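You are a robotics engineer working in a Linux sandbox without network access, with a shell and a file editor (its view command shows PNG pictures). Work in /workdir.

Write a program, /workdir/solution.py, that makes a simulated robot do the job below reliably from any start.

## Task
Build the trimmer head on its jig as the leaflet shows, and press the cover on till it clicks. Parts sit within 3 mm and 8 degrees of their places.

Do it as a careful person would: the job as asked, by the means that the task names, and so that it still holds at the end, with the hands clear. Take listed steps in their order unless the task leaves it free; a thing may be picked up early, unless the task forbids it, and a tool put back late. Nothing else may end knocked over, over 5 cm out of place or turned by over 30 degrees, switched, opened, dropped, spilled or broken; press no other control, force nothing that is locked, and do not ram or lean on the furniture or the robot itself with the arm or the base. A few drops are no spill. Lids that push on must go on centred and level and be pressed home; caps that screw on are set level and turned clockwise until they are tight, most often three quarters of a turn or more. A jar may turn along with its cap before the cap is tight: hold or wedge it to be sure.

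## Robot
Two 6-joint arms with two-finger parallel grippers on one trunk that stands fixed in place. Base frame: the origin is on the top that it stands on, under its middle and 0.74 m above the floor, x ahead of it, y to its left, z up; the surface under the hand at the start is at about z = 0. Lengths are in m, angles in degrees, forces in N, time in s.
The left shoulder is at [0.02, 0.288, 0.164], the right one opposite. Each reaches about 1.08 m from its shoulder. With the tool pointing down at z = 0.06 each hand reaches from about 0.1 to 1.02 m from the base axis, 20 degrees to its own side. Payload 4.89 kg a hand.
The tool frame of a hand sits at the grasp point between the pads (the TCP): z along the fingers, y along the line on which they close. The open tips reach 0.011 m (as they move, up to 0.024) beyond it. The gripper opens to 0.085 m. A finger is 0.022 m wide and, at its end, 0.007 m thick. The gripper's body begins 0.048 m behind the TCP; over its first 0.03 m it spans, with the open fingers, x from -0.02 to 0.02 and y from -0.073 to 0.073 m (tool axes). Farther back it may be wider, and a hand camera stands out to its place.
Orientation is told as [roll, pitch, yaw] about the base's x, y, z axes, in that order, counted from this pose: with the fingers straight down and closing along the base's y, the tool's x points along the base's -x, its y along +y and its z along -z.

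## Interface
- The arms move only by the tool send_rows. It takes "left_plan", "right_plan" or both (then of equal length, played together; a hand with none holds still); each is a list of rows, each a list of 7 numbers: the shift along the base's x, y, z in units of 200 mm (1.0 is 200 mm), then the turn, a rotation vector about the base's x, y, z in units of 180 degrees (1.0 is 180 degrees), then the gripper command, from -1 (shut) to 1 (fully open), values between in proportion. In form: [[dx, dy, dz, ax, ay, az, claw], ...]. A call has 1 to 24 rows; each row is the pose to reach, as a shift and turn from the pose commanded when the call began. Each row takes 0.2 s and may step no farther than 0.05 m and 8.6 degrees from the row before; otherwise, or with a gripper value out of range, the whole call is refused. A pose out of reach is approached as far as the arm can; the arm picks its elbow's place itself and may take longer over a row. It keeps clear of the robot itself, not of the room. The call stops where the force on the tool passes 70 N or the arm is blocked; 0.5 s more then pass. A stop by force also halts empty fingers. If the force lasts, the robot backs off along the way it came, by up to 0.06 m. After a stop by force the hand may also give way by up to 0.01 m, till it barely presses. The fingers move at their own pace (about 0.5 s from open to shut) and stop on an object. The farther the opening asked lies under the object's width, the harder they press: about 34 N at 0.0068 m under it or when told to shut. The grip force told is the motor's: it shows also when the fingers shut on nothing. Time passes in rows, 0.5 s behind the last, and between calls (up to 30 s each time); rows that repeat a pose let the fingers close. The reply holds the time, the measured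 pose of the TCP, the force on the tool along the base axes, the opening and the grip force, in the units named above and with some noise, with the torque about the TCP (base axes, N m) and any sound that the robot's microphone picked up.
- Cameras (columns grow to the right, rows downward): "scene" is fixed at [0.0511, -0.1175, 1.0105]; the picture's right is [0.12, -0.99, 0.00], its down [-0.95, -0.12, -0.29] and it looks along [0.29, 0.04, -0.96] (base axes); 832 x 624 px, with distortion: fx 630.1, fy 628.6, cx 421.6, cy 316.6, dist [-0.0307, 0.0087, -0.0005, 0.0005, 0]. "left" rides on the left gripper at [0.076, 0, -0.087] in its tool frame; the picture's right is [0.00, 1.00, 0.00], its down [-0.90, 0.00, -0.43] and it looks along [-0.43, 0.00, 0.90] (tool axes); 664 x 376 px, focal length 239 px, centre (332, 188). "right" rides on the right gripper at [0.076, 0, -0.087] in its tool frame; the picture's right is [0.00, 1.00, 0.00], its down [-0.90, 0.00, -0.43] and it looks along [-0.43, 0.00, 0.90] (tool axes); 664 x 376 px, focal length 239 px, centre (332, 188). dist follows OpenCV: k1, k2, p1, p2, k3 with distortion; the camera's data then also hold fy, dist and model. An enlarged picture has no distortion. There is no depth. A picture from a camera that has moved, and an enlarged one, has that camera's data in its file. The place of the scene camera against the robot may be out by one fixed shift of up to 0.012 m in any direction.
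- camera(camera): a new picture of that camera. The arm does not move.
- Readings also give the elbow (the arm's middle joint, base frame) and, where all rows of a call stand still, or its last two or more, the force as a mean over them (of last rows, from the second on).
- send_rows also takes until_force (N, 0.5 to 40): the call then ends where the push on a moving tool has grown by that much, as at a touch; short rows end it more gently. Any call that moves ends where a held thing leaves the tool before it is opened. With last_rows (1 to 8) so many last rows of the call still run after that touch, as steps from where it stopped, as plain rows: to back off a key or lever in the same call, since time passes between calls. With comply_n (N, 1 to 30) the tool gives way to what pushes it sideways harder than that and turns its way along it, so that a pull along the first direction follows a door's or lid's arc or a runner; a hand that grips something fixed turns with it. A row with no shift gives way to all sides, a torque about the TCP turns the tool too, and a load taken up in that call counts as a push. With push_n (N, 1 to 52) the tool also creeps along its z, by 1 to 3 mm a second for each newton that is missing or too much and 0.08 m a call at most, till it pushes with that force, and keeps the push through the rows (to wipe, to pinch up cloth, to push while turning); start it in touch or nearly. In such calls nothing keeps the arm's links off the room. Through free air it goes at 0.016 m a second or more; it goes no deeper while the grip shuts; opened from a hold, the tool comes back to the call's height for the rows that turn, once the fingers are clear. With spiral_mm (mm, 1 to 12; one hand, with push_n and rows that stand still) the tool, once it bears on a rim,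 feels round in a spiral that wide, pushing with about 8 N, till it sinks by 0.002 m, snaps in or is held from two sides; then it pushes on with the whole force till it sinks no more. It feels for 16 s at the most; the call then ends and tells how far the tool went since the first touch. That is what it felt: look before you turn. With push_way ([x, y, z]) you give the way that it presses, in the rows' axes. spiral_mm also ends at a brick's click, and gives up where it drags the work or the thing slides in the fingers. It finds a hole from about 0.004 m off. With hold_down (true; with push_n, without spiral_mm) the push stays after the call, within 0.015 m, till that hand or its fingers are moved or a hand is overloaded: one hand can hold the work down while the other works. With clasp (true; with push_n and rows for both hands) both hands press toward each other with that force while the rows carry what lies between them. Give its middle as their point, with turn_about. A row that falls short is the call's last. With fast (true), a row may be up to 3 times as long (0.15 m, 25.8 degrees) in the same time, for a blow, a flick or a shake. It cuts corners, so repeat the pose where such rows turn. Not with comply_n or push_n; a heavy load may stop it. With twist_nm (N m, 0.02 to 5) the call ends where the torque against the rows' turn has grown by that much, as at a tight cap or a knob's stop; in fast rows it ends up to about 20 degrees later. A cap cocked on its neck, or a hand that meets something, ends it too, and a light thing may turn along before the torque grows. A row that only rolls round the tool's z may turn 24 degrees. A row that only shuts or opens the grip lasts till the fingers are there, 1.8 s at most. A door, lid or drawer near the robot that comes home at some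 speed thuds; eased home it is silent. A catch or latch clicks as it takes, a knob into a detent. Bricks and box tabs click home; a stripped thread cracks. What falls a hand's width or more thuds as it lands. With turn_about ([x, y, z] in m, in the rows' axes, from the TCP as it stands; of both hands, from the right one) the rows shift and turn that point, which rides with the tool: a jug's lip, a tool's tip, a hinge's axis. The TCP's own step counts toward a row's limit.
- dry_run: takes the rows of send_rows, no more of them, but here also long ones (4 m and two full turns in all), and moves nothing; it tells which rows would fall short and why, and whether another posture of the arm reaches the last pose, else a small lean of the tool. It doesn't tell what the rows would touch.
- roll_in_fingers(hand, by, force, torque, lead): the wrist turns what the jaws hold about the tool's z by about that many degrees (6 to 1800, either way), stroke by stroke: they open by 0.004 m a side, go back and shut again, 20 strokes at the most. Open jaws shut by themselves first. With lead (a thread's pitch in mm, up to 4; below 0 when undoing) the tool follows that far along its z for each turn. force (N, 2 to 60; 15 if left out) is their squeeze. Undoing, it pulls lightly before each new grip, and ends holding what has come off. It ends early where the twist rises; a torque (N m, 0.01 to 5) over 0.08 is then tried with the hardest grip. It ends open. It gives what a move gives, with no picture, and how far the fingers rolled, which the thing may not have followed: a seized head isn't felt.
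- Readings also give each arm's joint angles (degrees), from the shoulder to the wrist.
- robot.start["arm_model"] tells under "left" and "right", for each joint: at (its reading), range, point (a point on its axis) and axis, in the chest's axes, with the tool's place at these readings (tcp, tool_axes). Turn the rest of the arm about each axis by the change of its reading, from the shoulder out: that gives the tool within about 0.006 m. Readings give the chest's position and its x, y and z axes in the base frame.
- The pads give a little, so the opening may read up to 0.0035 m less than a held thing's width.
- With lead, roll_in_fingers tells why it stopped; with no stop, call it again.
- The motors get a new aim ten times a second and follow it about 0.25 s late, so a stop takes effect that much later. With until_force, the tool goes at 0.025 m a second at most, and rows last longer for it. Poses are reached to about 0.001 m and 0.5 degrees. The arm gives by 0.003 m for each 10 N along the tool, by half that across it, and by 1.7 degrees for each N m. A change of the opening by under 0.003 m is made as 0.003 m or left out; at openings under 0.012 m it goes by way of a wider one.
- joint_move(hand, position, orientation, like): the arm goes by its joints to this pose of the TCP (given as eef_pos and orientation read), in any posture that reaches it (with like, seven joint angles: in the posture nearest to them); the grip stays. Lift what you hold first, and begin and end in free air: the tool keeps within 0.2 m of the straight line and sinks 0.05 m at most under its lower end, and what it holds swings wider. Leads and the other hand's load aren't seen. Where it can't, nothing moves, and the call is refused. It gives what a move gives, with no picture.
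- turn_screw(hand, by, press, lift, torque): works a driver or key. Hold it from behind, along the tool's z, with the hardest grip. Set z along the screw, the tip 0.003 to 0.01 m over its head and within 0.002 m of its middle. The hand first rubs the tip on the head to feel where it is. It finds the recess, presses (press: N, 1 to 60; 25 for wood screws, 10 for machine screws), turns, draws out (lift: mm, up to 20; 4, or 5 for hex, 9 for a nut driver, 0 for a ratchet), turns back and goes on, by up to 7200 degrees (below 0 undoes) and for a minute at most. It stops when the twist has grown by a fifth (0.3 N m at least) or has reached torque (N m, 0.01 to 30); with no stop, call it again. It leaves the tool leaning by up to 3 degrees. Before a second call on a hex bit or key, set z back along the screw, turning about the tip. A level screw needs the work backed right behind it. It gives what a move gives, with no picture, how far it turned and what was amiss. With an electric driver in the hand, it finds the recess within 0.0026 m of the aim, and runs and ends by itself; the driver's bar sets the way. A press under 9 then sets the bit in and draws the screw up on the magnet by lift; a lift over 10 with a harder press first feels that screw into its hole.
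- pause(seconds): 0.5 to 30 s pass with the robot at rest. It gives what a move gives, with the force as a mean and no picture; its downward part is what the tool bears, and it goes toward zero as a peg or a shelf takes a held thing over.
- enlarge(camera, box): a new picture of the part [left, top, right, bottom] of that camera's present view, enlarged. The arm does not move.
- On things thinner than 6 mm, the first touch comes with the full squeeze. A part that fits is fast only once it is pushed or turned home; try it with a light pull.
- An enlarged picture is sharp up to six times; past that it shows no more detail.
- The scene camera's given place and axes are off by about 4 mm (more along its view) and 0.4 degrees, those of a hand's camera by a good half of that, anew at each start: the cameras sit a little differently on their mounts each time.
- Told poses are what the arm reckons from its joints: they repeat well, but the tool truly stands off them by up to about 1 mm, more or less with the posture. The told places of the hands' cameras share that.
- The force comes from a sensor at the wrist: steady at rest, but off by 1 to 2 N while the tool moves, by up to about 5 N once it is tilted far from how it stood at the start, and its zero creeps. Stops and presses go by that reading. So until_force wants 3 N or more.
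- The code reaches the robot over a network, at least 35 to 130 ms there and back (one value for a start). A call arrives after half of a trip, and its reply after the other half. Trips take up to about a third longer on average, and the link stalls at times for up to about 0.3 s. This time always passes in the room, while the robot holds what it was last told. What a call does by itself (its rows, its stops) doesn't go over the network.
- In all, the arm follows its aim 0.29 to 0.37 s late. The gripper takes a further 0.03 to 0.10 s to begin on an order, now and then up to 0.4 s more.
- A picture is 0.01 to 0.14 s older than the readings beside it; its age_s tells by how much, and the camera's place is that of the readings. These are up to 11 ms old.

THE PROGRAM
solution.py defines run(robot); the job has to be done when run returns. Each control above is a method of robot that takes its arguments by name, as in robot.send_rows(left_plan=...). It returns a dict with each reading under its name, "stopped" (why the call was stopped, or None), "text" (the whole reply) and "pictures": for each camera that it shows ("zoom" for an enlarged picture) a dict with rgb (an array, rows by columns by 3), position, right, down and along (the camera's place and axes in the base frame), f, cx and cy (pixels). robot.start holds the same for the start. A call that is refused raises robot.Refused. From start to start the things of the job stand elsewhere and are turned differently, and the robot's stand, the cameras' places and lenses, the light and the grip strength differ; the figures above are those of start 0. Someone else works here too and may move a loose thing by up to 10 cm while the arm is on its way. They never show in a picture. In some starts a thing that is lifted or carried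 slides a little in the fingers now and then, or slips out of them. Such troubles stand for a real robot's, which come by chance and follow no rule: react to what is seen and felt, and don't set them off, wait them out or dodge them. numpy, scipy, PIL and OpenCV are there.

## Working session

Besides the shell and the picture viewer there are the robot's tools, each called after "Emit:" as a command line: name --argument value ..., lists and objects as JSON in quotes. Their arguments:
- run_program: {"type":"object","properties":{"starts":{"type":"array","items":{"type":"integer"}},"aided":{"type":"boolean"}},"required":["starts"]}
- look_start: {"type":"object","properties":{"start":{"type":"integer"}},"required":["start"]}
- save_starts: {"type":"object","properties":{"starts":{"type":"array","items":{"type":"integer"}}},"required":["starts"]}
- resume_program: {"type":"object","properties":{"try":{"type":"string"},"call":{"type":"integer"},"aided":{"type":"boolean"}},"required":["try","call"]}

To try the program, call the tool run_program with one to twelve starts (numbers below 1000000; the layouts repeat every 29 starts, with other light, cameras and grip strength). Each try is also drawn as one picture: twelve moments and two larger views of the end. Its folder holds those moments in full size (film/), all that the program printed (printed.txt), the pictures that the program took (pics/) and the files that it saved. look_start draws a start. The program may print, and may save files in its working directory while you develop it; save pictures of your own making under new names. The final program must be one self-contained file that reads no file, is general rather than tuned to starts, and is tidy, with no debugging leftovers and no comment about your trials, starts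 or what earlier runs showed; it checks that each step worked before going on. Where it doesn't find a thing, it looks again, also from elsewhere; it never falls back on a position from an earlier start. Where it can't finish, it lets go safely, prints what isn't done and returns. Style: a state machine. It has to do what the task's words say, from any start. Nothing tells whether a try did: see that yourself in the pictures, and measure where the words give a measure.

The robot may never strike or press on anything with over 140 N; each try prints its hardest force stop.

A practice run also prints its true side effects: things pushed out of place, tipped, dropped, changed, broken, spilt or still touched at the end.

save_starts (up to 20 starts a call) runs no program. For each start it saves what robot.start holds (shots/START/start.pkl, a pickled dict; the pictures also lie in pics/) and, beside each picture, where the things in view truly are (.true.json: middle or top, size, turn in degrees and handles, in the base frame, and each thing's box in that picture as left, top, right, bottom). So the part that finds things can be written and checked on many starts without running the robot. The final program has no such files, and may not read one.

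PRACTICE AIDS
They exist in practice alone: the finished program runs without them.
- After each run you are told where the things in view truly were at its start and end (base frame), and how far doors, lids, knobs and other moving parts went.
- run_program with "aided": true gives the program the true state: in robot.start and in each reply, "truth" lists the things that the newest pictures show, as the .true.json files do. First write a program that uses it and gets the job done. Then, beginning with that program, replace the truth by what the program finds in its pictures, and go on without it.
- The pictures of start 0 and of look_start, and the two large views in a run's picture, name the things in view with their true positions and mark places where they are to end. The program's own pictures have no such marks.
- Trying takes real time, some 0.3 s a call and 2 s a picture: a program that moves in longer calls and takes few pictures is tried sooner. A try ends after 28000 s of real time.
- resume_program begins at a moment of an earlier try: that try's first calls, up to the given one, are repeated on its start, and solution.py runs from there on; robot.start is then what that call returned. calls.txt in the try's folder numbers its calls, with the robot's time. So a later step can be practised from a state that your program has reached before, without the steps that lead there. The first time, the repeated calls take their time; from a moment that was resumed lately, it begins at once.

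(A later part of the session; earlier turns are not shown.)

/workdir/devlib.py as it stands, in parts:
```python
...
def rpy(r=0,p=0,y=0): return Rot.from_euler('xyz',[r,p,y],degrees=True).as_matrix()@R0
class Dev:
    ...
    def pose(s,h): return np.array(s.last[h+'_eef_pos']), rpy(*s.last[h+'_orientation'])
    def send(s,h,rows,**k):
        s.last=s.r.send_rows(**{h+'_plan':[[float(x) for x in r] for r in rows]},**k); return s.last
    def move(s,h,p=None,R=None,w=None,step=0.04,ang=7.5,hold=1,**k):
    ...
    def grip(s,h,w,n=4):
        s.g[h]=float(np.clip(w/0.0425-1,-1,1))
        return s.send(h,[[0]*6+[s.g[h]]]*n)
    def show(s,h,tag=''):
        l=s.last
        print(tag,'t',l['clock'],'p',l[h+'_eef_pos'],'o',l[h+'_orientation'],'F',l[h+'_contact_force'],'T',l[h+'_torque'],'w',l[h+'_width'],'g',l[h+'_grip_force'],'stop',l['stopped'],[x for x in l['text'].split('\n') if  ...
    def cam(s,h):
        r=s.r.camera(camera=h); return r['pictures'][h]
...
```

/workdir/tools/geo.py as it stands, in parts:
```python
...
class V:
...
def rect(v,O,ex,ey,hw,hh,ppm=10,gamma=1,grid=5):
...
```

View /workdir/scratch/m2.png

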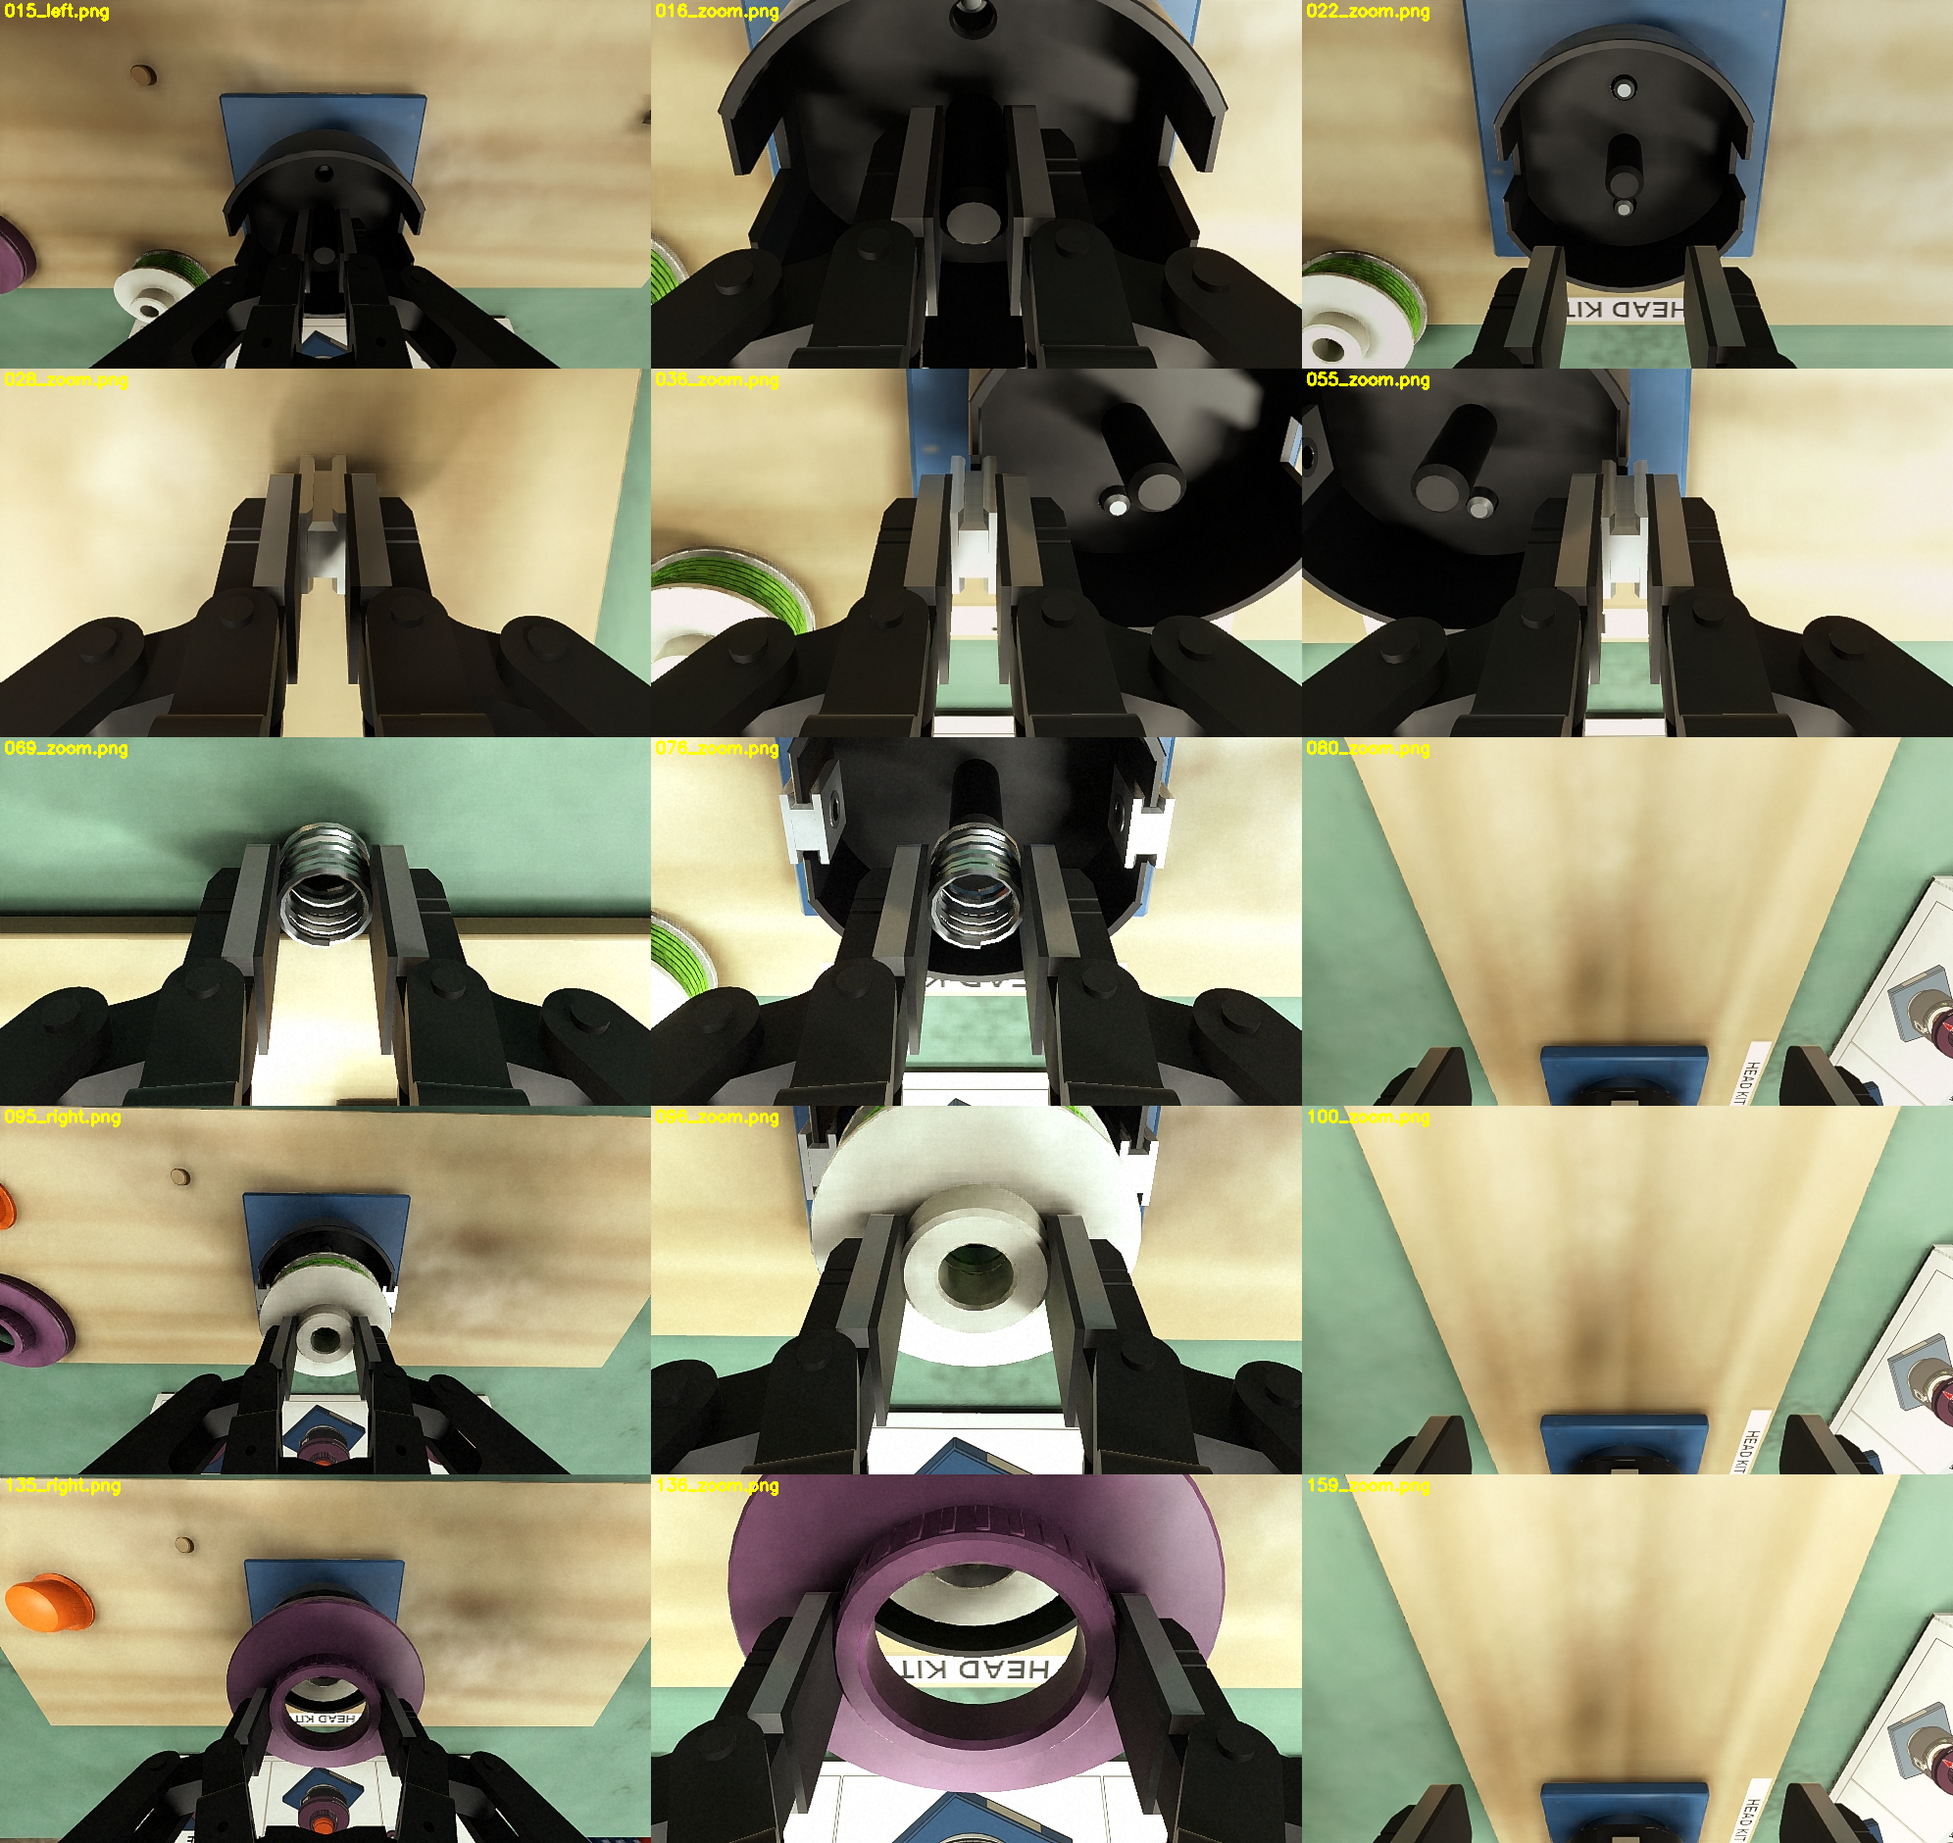

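```bash
cd /workdir && cat > solution.py <<'E'
import sys; sys.path.insert(0,'/workdir')
from devlib import *
def run(robot):
    D=Dev(robot)
    D.move('left',[0.35,0.25,0.32]); D.move('right',[0.35,-0.3,0.3])
    h='right'
    C=np.array(robot.start['right_eef_pos'])
    r=robot.dry_run(right_plan=[[0,0,-1,0,0,0,1],[-1,1,-1,0,0,0.5,1],[-1.5,0,-1,0,0,-0.5,1],[5,0,0,0,0,0,1]]); print(r)
    r=robot.dry_run(right_plan=[[0,0,-1,0,0,0,1]]); print(r)
    C=np.array([0.35,-0.3,0.3])
    def rel(d,n,hold=0,tag='',**k):
        nonlocal C
        d=np.array(d,float)
        rows=[[*(d*i/n/.2),0,0,0,1] for i in range(1,n+1)]; rows+=rows[-1:]*hold
        t=D.last['clock']
        D.send(h,rows,**k); C=C+d
        print(tag,d,n,hold,'err mm',((D.pose(h)[0]-C)*1000).round(1),D.last[h+'_orientation'],'dt',round(D.last['clock']-t,2))
    rel([0.025,0.3,-0.15],8); rel([0,0,0],2); rel([0,0,0],4)
    for d in ([.001,0,0],[-.001,0,0],[0,.001,0],[0,-.001,0],[.0004,0,0],[.0004,0,0],[0,.0004,0],[0,.0004,0]): rel(d,1)
    for i in range(3): rel([0,0,-.01],2)
    rel([0,0,.03],2)
    rel([0,-.1,0],3);rel([0,.1,0],3);rel([0,0,-.02],2);rel([0,0,-.01],2,until_force=8);rel([0,0,.03],2)
    rel([.1,0,0],3);rel([-.1,0,0],3);rel([0,0,-.02],2);rel([0,0,-.01],2,until_force=8);rel([0,0,.03],2)
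    D.move('right',[0.35,-0.05,0.15],rpy(0,0,90))
    D.move('left',[0.35,0.25,0.3],rpy(0,0,-90))
    D.move('left',[0.35,0.17,0.2],rpy(0,-62,-90),hold=3); D.show('left'); D.show('right')
    for w in (0.085,0.055,0.025):
        D.grip('right',w); D.show('right'); D.cam('left'); D.r.enlarge(camera='left',box=[182,80,482,250]); D.r.enlarge(camera='right',box=[212,190,452,325])
    D.move('right',[0.35,-0.05,0.15],rpy(0,0,0),w=0.085); D.show('right'); D.cam('left'); D.r.enlarge(camera='left',box=[132,40,532,266])
E
```

```text
(no output)
```

Emit:
run_program --starts '[0,29]'

```text
start 0: the program ran to its end; ended at 53 s after 47 calls; force stops 0; side effects: none; picture: runs/006_start0/film.png
truly, at the start (base frame, m): head housing middle [0.445, 0.158, 0.03], turned -134.0 degrees; line eyelet middle [0.325, 0.238, 0.021], turned -4.0 degrees; line eyelet middle [0.219, 0.075, 0.011], turned -155.0 degrees; feed spring middle [0.24, -0.066, 0.01], turned 6.0 degrees; wound spool middle [0.481, -0.147, 0.028], turned 61.0 degrees; bump knob middle [0.318, -0.285, 0.025], turned -78.0 degrees; head cover middle [0.437, -0.318, 0.023], turned 165.0 degrees; head leaflet middle [0.645, 0.0, 0.133], turned -90.0 degrees; head jig middle [0.375, 0.0, 0.029], turned -90.0 degrees; head kit board middle [0.375, 0.0, 0.009], turned -90.0 degrees
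truly, at the end (base frame, m): head housing middle [0.445, 0.158, 0.03], turned -134.0 degrees; line eyelet middle [0.325, 0.238, 0.021], turned -4.0 degrees; line eyelet middle [0.219, 0.075, 0.011], turned -155.0 degrees; feed spring middle [0.24, -0.066, 0.01], turned 6.0 degrees; wound spool middle [0.481, -0.147, 0.028], turned 61.0 degrees; bump knob middle [0.318, -0.285, 0.025], turned -78.0 degrees; head cover middle [0.437, -0.318, 0.023], turned 165.0 degrees; head jig middle [0.375, 0.0, 0.029], turned -90.0 degrees; head kit board middle [0.375, 0.0, 0.009], turned -90.0 degrees; head leaflet middle [0.645, 0.0, 0.133], turned -90.0 degrees; towel middle [0.338, 0.554, 0.022], its own corners [[0.307, 0.636, 0.003], [0.23, 0.559, 0.008], [0.449, 0.498, 0.003], [0.395, 0.624, 0.021]], 25% lying open
5 ] 8 0 err mm [-0.5  0.6  0.2] [-0.3, 0.1, 0.0] dt 2.5
 [0. 0. 0.] 2 0 err mm [-0.2  0.3  0.4] [0.0, 0.0, 0.0] dt 1.2
 [0. 0. 0.] 4 0 err mm [-0.2  0.3  0.4] [0.0, 0.0, 0.0] dt 1.5
 [0.001 0.    0.   ] 1 0 err mm [-0.3  0.3  0.3] [0.0, 0.0, 0.0] dt 0.9
 [-0.001  0.     0.   ] 1 0 err mm [-0.1  0.4  0.1] [0.0, 0.0, 0.0] dt 0.9
 [0.    0.001 0.   ] 1 0 err mm [-0.5  0.2  0.2] [0.0, 0.0, 0.0] dt 1.0
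 [ 0.    -0.001  0.   ] 1 0 err mm [-0.4  0.3  0. ] [0.0, 0.0, 0.0] dt 0.9
 [0.0004 0.     0.    ] 1 0 err mm [-0.8  0.3  0. ] [0.0, 0.0, 0.0] dt 1.0
 [0.0004 0.     0.    ] 1 0 err mm [-0.2  0.4  0.2] [0.0, 0.0, 0.0] dt 0.9
 [0.     0.0004 0.    ] 1 0 err mm [-0.2  0.   0.2] [0.0, 0.0, 0.0] dt 0.9
 [0.     0.0004 0.    ] 1 0 err mm [-0.2 -0.4  0.2] [0.0, 0.0, 0.0] dt 1.0
 [ 0.    0.   -0.01] 2 0 err mm [-0.1 -0.3  0.2] [0.0, 0.0, 0.0] dt 1.1
 [ 0.    0.   -0.01] 2 0 err mm [-0.1 -0.1  0.2] [0.0, 0.0, 0.0] dt 1.1
 [ 0.    0.   -0.01] 2 0 err mm [ 0.1 -0.3 -0.1] [0.0, 0.0, 0.0] dt 1.1
 [0.   0.   0.03] 2 0 err mm [ 0.  -0.2  0.7] [0.0, 0.0, 0.0] dt 1.2
 [ 0.  -0.1  0. ] 3 0 err mm [-0.6  0.2  0.6] [0.2, 0.0, 0.0] dt 1.3
 [0.  0.1 0. ] 3 0 err mm [-0.6  0.4 -0.3] [-0.2, 0.0, 0.0] dt 1.3
 [ 0.    0.   -0.02] 2 0 err mm [-0.1  0.1  0.5] [0.0, 0.0, 0.0] dt 1.2
 [ 0.    0.   -0.01] 2 0 err mm [-0.1  0.3  0.3] [0.0, 0.0, 0.0] dt 1.1
 [0.   0.   0.03] 2 0 err mm [-0.2  0.2  0.3] [0.0, 0.0, 0.0] dt 1.1
 [0.1 0.  0. ] 3 0 err mm [ 0.3 -0.3  0.7] [0.0, 0.2, 0.0] dt 1.3
 [-0.1  0.   0. ] 3 0 err mm [ 0.  -0.3  0.1] [0.0, -0.2, 0.0] dt 1.4
 [ 0.    0.   -0.02] 2 0 err mm [-0.2 -0.1 -0.1] [0.0, 0.0, 0.0] dt 1.1
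 [ 0.    0.   -0.01] 2 0 err mm [-0.2 -0.1  0.1] [0.0, 0.0, 0.0] dt 1.1
 [0.   0.   0.03] 2 0 err mm [-0.1  0.   0.4] [0.0, 0.0, 0.0] dt 1.2
 t 43.6 p [0.3503, 0.1708, 0.2003] o [0.4, -62.2, -89.9] F [-1.7, 0.0, 0.6] T [-0.01, -0.1, 0.22] w 0.0851 g 0.0 stop None []
 t 43.6 p [0.3505, -0.05, 0.1497] o [-0.1, 0.2, 90.1] F [-0.4, 0.1, 0.3] T [0.0, -0.03, 0.0] w 0.0851 g 0.0 stop None []
 t 45.1 p [0.3505, -0.05, 0.1497] o [-0.1, 0.2, 90.1] F [-0.4, -0.2, 0.1] T [0.04, -0.04, 0.0] w 0.0851 g 0.1 stop None []
 t 47.1 p [0.3505, -0.05, 0.1497] o [-0.1, 0.2, 90.1] F [-0.2, 0.0, 0.2] T [0.01, -0.02, 0.01] w 0.0553 g 0.0 stop None []
 t 49.3 p [0.3505, -0.0501, 0.1497] o [-0.1, 0.2, 90.1] F [0.0, -0.3, 0.1] T [0.04, 0.02, 0.0] w 0.0253 g 0.1 stop None []
 t 53.1 p [0.3503, -0.0502, 0.1503] o [0.0, -0.1, 0.0] F [-0.5, -0.4, 0.0] T [0.04, -0.06, 0.02] w 0.0847 g 0.1 stop None []

start 29: the program ran to its end; ended at 50 s after 47 calls; force stops 0; side effects: none; picture: runs/006_start29/film.png
truly, at the start (base frame, m): head housing middle [0.445, 0.158, 0.03], turned -134.0 degrees; line eyelet middle [0.325, 0.238, 0.021], turned -4.0 degrees; line eyelet middle [0.219, 0.075, 0.011], turned -155.0 degrees; feed spring middle [0.24, -0.066, 0.01], turned 6.0 degrees; wound spool middle [0.481, -0.147, 0.028], turned 62.0 degrees; bump knob middle [0.318, -0.285, 0.025], turned -78.0 degrees; head cover middle [0.437, -0.318, 0.023], turned 165.0 degrees; head leaflet middle [0.645, 0.0, 0.133], turned -90.0 degrees; head jig middle [0.375, 0.0, 0.029], turned -90.0 degrees
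truly, at the end (base frame, m): head housing middle [0.445, 0.158, 0.03], turned -134.0 degrees; line eyelet middle [0.325, 0.238, 0.021], turned -4.0 degrees; line eyelet middle [0.219, 0.075, 0.011], turned -155.0 degrees; feed spring middle [0.24, -0.066, 0.01], turned 6.0 degrees; wound spool middle [0.481, -0.147, 0.028], turned 62.0 degrees; bump knob middle [0.318, -0.285, 0.025], turned -78.0 degrees; head cover middle [0.437, -0.318, 0.023], turned 165.0 degrees; head jig middle [0.375, 0.0, 0.029], turned -90.0 degrees; head kit board middle [0.375, 0.0, 0.009], turned -90.0 degrees; head leaflet middle [0.645, 0.0, 0.133], turned -90.0 degrees
rr mm [-0.8 -0.5 -0.3] [-0.3, 0.1, 0.0] dt 2.4
 [0. 0. 0.] 2 0 err mm [ 0.3  0.  -0.4] [0.0, 0.0, 0.0] dt 1.0
 [0. 0. 0.] 4 0 err mm [ 0.3  0.  -0.3] [0.0, 0.0, 0.0] dt 1.5
 [0.001 0.    0.   ] 1 0 err mm [ 0.3  0.2 -0.4] [0.0, 0.0, 0.0] dt 0.9
 [-0.001  0.     0.   ] 1 0 err mm [ 0.3 -0.1 -0.5] [0.0, 0.0, 0.0] dt 0.8
 [0.    0.001 0.   ] 1 0 err mm [ 0.  -0.1 -0.3] [0.0, 0.0, 0.0] dt 0.9
 [ 0.    -0.001  0.   ] 1 0 err mm [ 0.3 -0.1 -0.6] [0.0, 0.0, 0.0] dt 0.8
 [0.0004 0.     0.    ] 1 0 err mm [-0.1 -0.1 -0.6] [0.0, 0.0, 0.0] dt 0.9
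 [0.0004 0.     0.    ] 1 0 err mm [-0.5 -0.1 -0.6] [0.0, 0.0, 0.0] dt 0.8
 [0.     0.0004 0.    ] 1 0 err mm [ 0.4 -0.1 -0.6] [0.0, 0.0, 0.0] dt 0.9
 [0.     0.0004 0.    ] 1 0 err mm [ 0.3 -0.5 -0.6] [0.0, 0.0, 0.0] dt 0.9
 [ 0.    0.   -0.01] 2 0 err mm [ 0.2 -0.3  0.3] [0.0, 0.0, 0.0] dt 1.0
 [ 0.    0.   -0.01] 2 0 err mm [ 0.2 -0.2 -0.2] [0.0, 0.0, 0.0] dt 1.1
 [ 0.    0.   -0.01] 2 0 err mm [ 0.2 -0.1 -0.5] [0.0, 0.0, 0.0] dt 1.0
 [0.   0.   0.03] 2 0 err mm [ 0.5 -0.3 -0.1] [0.0, 0.0, 0.0] dt 1.1
 [ 0.  -0.1  0. ] 3 0 err mm [-0.4 -0.4 -0.3] [0.2, 0.0, 0.0] dt 1.3
 [0.  0.1 0. ] 3 0 err mm [-0.5  0.3  0. ] [-0.2, 0.0, 0.0] dt 1.2
 [ 0.    0.   -0.02] 2 0 err mm [-0.2 -0.3  0.5] [0.0, 0.0, 0.0] dt 1.1
 [ 0.    0.   -0.01] 2 0 err mm [ 0.  -0.3 -0.3] [0.0, 0.0, 0.0] dt 1.0
 [0.   0.   0.03] 2 0 err mm [-0.3 -0.1  0.6] [0.0, 0.0, 0.0] dt 1.1
 [0.1 0.  0. ] 3 0 err mm [ 0.6 -0.2  0.3] [0.0, 0.2, 0.0] dt 1.3
 [-0.1  0.   0. ] 3 0 err mm [-0.6  0.  -0.2] [0.0, -0.2, 0.0] dt 1.2
 [ 0.    0.   -0.02] 2 0 err mm [-0.2  0.2  0. ] [0.0, 0.0, 0.0] dt 1.1
 [ 0.    0.   -0.01] 2 0 err mm [-0.1  0.2 -0.4] [0.0, 0.0, 0.0] dt 1.0
 [0.   0.   0.03] 2 0 err mm [-0.3  0.2  0.5] [0.0, 0.0, 0.0] dt 1.1
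 t 41.3 p [0.3501, 0.1706, 0.2002] o [0.8, -62.0, -90.3] F [5.6, 0.2, 2.4] T [0.3, 0.32, -0.81] w 0.0853 g 0.1 stop None []
 t 41.3 p [0.3502, -0.0506, 0.1497] o [0.0, -0.2, 89.9] F [-0.2, -0.2, -0.2] T [0.01, 0.01, -0.01] w 0.0853 g 0.2 stop None []
 t 42.7 p [0.3502, -0.0506, 0.1497] o [0.0, -0.2, 89.9] F [-0.1, -0.2, -0.2] T [0.02, 0.02, -0.01] w 0.0853 g 0.0 stop None []
 t 44.5 p [0.3502, -0.0506, 0.1497] o [0.0, -0.2, 89.9] F [0.1, -0.2, 0.1] T [0.02, 0.04, -0.01] w 0.0552 g 0.0 stop None []
 t 46.4 p [0.3502, -0.0506, 0.1497] o [0.0, -0.2, 89.9] F [0.1, -0.1, 0.1] T [0.0, 0.04, -0.02] w 0.0252 g 0.2 stop None []
 t 49.8 p [0.3501, -0.0499, 0.1498] o [0.1, 0.0, 0.0] F [0.3, -0.3, 0.0] T [0.03, 0.03, -0.01] w 0.0853 g 0.0 stop None []
```

```bash
cd /workdir; ls runs; cut -c1-900 runs/006_start0/printed.txt; ls runs/006_start0/pics | grep png
```

```text
003_start0
004_start0
005_start0
006_start0
006_start29
{'stopped': None, 'text': "right hand would fall short: row 3, 4 (row 3: the arm would meet the robot's body; short by 0.09 m and 73.0 degrees; no clear posture reaches the last pose from here)", 'right hand would fall short': "row 3, 4 (row 3: the arm would meet the robot's body; short by 0.09 m and 73.0 degrees; no clear posture reaches the last pose from here)", 'pictures': {}}
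{'stopped': None, 'text': 'every row is in reach', 'every row is in reach': '', 'pictures': {}}
 [ 0.025  0.3   -0.15 ] 8 0 err mm [-0.5  0.6  0.2] [-0.3, 0.1, 0.0] dt 2.5
 [0. 0. 0.] 2 0 err mm [-0.2  0.3  0.4] [0.0, 0.0, 0.0] dt 1.2
 [0. 0. 0.] 4 0 err mm [-0.2  0.3  0.4] [0.0, 0.0, 0.0] dt 1.5
 [0.001 0.    0.   ] 1 0 err mm [-0.3  0.3  0.3] [0.0, 0.0, 0.0] dt 0.9
 [-0.001  0.     0.   ] 1 0 err mm [-0.1  0.4  0.1] [0.0, 0.0, 0.0] dt 0.9
 [0.    0.001 0.   ] 1 0 err mm [-0.5  0.2  0.2] [0.0, 0.0, 0.0] dt 1.0
 [ 0.    -0.001  0.   ] 1 0 err mm [-0.4  0.3  0. ] [0.0, 0.0, 0.0] dt 0.9
 [0.0004 0.     0.    ] 1 0 err mm [-0.8  0.3  0. ] [0.0, 0.0, 0.0] dt 1.0
 [0.0004 0.     0.    ] 1 0 err mm [-0.2  0.4  0.2] [0.0, 0.0, 0.0] dt 0.9
 [0.     0.0004 0.    ] 1 0 err mm [-0.2  0.   0.2] [0.0, 0.0, 0.0] dt 0.9
 [0.     0.0004 0.    ] 1 0 err mm [-0.2 -0.4  0.2] [0.0, 0.0, 0.0] dt 1.0
 [ 0.    0.   -0.01] 2 0 err mm [-0.1 -0.3  0.2] [0.0, 0.0, 0.0] dt 1.1
 [ 0.    0.   -0.01] 2 0 err mm [-0.1 -0.1  0.2] [0.0, 0.0, 0.0] dt 1.1
 [ 0.    0.   -0.01] 2 0 err mm [ 0.1 -0.3 -0.1] [0.0, 0.0, 0.0] dt 1.1
 [0.   0.   0.03] 2 0 err mm [ 0.  -0.2  0.7] [0.0, 0.0, 0.0] dt 1.2
 [ 0.  -0.1  0. ] 3 0 err mm [-0.6  0.2  0.6] [0.2, 0.0, 0.0] dt 1.3
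 [0.  0.1 0. ] 3 0 err mm [-0.6  0.4 -0.3] [-0.2, 0.0, 0.0] dt 1.3
 [ 0.    0.   -0.02] 2 0 err mm [-0.1  0.1  0.5] [0.0, 0.0, 0.0] dt 1.2
 [ 0.    0.   -0.01] 2 0 err mm [-0.1  0.3  0.3] [0.0, 0.0, 0.0] dt 1.1
 [0.   0.   0.03] 2 0 err mm [-0.2  0.2  0.3] [0.0, 0.0, 0.0] dt 1.1
 [0.1 0.  0. ] 3 0 err mm [ 0.3 -0.3  0.7] [0.0, 0.2, 0.0] dt 1.3
 [-0.1  0.   0. ] 3 0 err mm [ 0.  -0.3  0.1] [0.0, -0.2, 0.0] dt 1.4
 [ 0.    0.   -0.02] 2 0 err mm [-0.2 -0.1 -0.1] [0.0, 0.0, 0.0] dt 1.1
 [ 0.    0.   -0.01] 2 0 err mm [-0.2 -0.1  0.1] [0.0, 0.0, 0.0] dt 1.1
 [0.   0.   0.03] 2 0 err mm [-0.1  0.   0.4] [0.0, 0.0, 0.0] dt 1.2
 t 43.6 p [0.3503, 0.1708, 0.2003] o [0.4, -62.2, -89.9] F [-1.7, 0.0, 0.6] T [-0.01, -0.1, 0.22] w 0.0851 g 0.0 stop None []
 t 43.6 p [0.3505, -0.05, 0.1497] o [-0.1, 0.2, 90.1] F [-0.4, 0.1, 0.3] T [0.0, -0.03, 0.0] w 0.0851 g 0.0 stop None []
 t 45.1 p [0.3505, -0.05, 0.1497] o [-0.1, 0.2, 90.1] F [-0.4, -0.2, 0.1] T [0.04, -0.04, 0.0] w 0.0851 g 0.1 stop None []
 t 47.1 p [0.3505, -0.05, 0.1497] o [-0.1, 0.2, 90.1] F [-0.2, 0.0, 0.2] T [0.01, -0.02, 0.01] w 0.0553 g 0.0 stop None []
 t 49.3 p [0.3505, -0.0501, 0.1497] o [-0.1, 0.2, 90.1] F [0.0, -0.3, 0.1] T [0.04, 0.02, 0.0] w 0.0253 g 0.1 stop None []
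 t 53.1 p [0.3503, -0.0502, 0.1503] o [0.0, -0.1, 0.0] F [-0.5, -0.4, 0.0] T [0.04, -0.06, 0.02] w 0.0847 g 0.1 stop None []
000_left.png
000_right.png
000_scene.png
041_left.png
042_zoom.png
043_zoom.png
045_left.png
046_zoom.png
047_zoom.png
050_left.png
051_zoom.png
052_zoom.png
054_left.png
055_zoom.png
```

```bash
cd /workdir
python3 - <<'E'
import sys; sys.path.insert(0,'tools')
from geo import *; from montage import montage
d='runs/006_start0/pics/'
o=[]
for f in ('041_left','045_left','050_left'):
    o.append(rect(V(d+f+'.png'),[350.5,-50,149.7+90],[-1,0,0],[0,0,1],100,125,2.4,0.6,20))
o.append(rect(V(d+'054_left.png'),[350.5,-50,149.7+90],[-1,0,0],[0,0,1],130,125,2.4,0.6,20))
cv2.imwrite('scratch/m2.png',np.hstack(o))
o=[rect(V(d+f+'.png'),[350.5,-39,149.7+20],[-1,0,0],[0,0,1],80,48,4,0.6,10) for f in ('042_zoom','046_zoom','051_zoom')]
cv2.imwrite('scratch/m3.png',np.hstack(o))
E
```

```text
(no output)
```

View /workdir/scratch/m2.png

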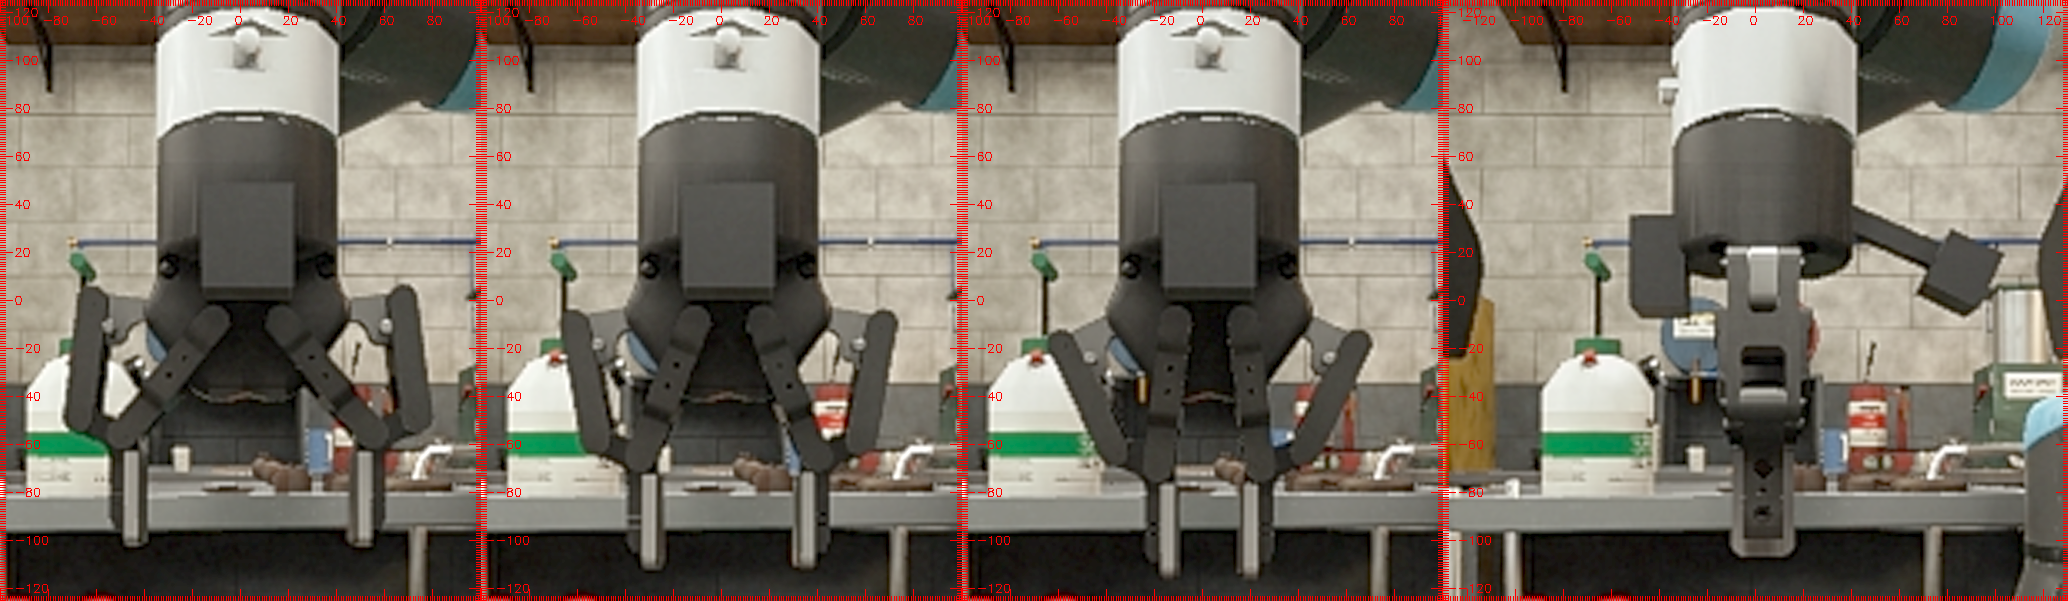

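View /workdir/scratch/m3.png

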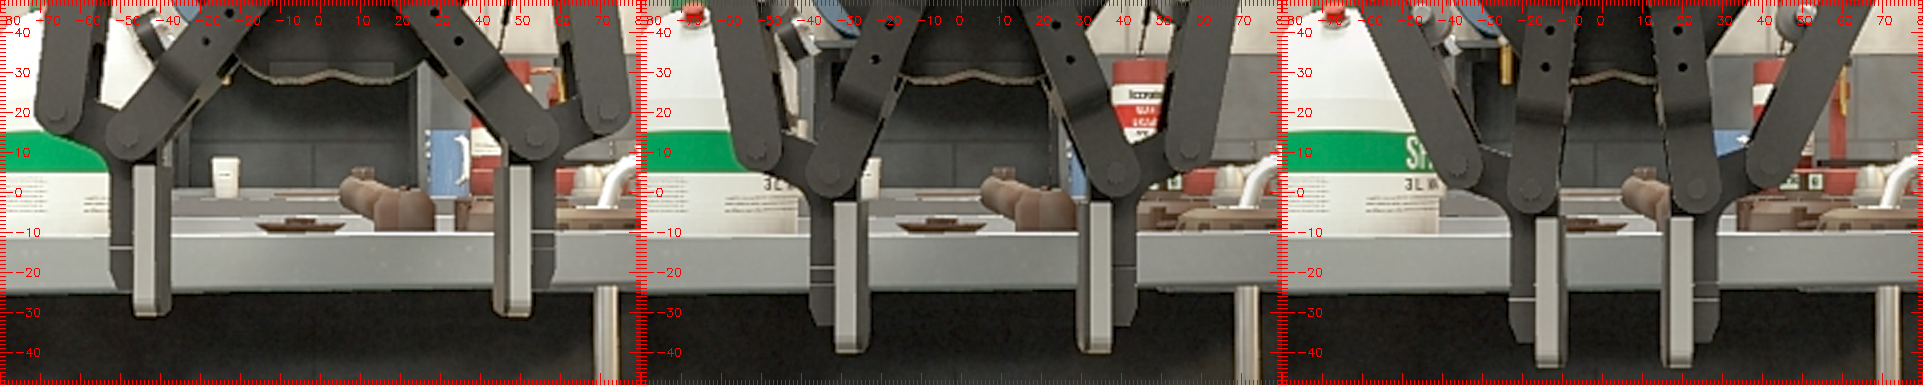

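```bash
cd /workdir
cat > solution.py <<'E'
import sys; sys.path.insert(0,'/workdir')
from devlib import *
def run(robot):
    D=Dev(robot); out=[]; T={}
    def keep(r,tag,h):
        pic=list(r['pictures'].values())[0]
        out.append(dict(tag=tag,hand=h,pic=pic,truth=r.get('truth'),pos=D.last[h+'_eef_pos'],ori=D.last[h+'_orientation'],w=D.last[h+'_width']))
        for t in r.get('truth') or []:
            if 'size' in t: T[(t['name'].split()[-1],tuple(t['centre']))]=t
        return pic
    def zoom(h,P,rad,tag,pic):
        d=np.array(P)-pic['position']; z=d@pic['along']
        u=332+238.8*(d@pic['right'])/z; v=188+238.8*(d@pic['down'])/z; q=max(31.4,238.8*rad/z)
        keep(robot.enlarge(camera=h,box=[int(round(b)) for b in (max(0,u-q),max(0,v-q),min(664,u+q),min(376,v+q))]),tag,h)
    R=rpy(0,12,0); full={}
    for h,s in (('left',1),('right',-1)):
        D.move(h,np.array([0.35,0.21*s,0.48])-R@[0.076,0,-0.087],R,hold=2)
    for h in ('left','right'):
        full[h]=keep(robot.camera(camera=h),'full',h)
        for box in ([212,0,452,136],[212,110,452,246],[212,190,452,325]): keep(robot.enlarge(camera=h,box=box),'tile' if box[1]<150 else 'fingers',h)
    TT=dict(T); J=[k[1] for k in TT if k[0]=='jig'][0]
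    for (n,c),t in TT.items():
        if n in('eyelet','spring'): zoom('left' if c[1]>0 else 'right',c,0.01,'far '+n,full['left' if c[1]>0 else 'right'])
    zoom('right',[J[0]-0.07,J[1]-0.12,0.012],0.01,'far peg',full['right'])
    for h,names in (('left',('housing','eyelet','jig')),('right',('spool','cover','knob','spring'))):
        for (n,c),t in sorted(TT.items(),key=lambda kv:-abs(kv[0][1][1]-J[1])):
            if n not in names: continue
            D.move(h,[c[0],c[1],c[2]+0.085],rpy(),hold=2)
            zoom(h,c,max(t['size'])*0.5+0.016,'near '+n,dict(position=np.array([c[0]-.076,c[1],c[2]+.172]),right=np.array([0,1,0]),down=np.array([.903,0,.43]),along=np.array([.43,0,-.903])))
        D.move(h,[0.35,0.3 if h=='left' else -0.3,0.2],hold=0)
    pickle.dump(out,open('data.pkl','wb'))
E
```

```text
(no output)
```

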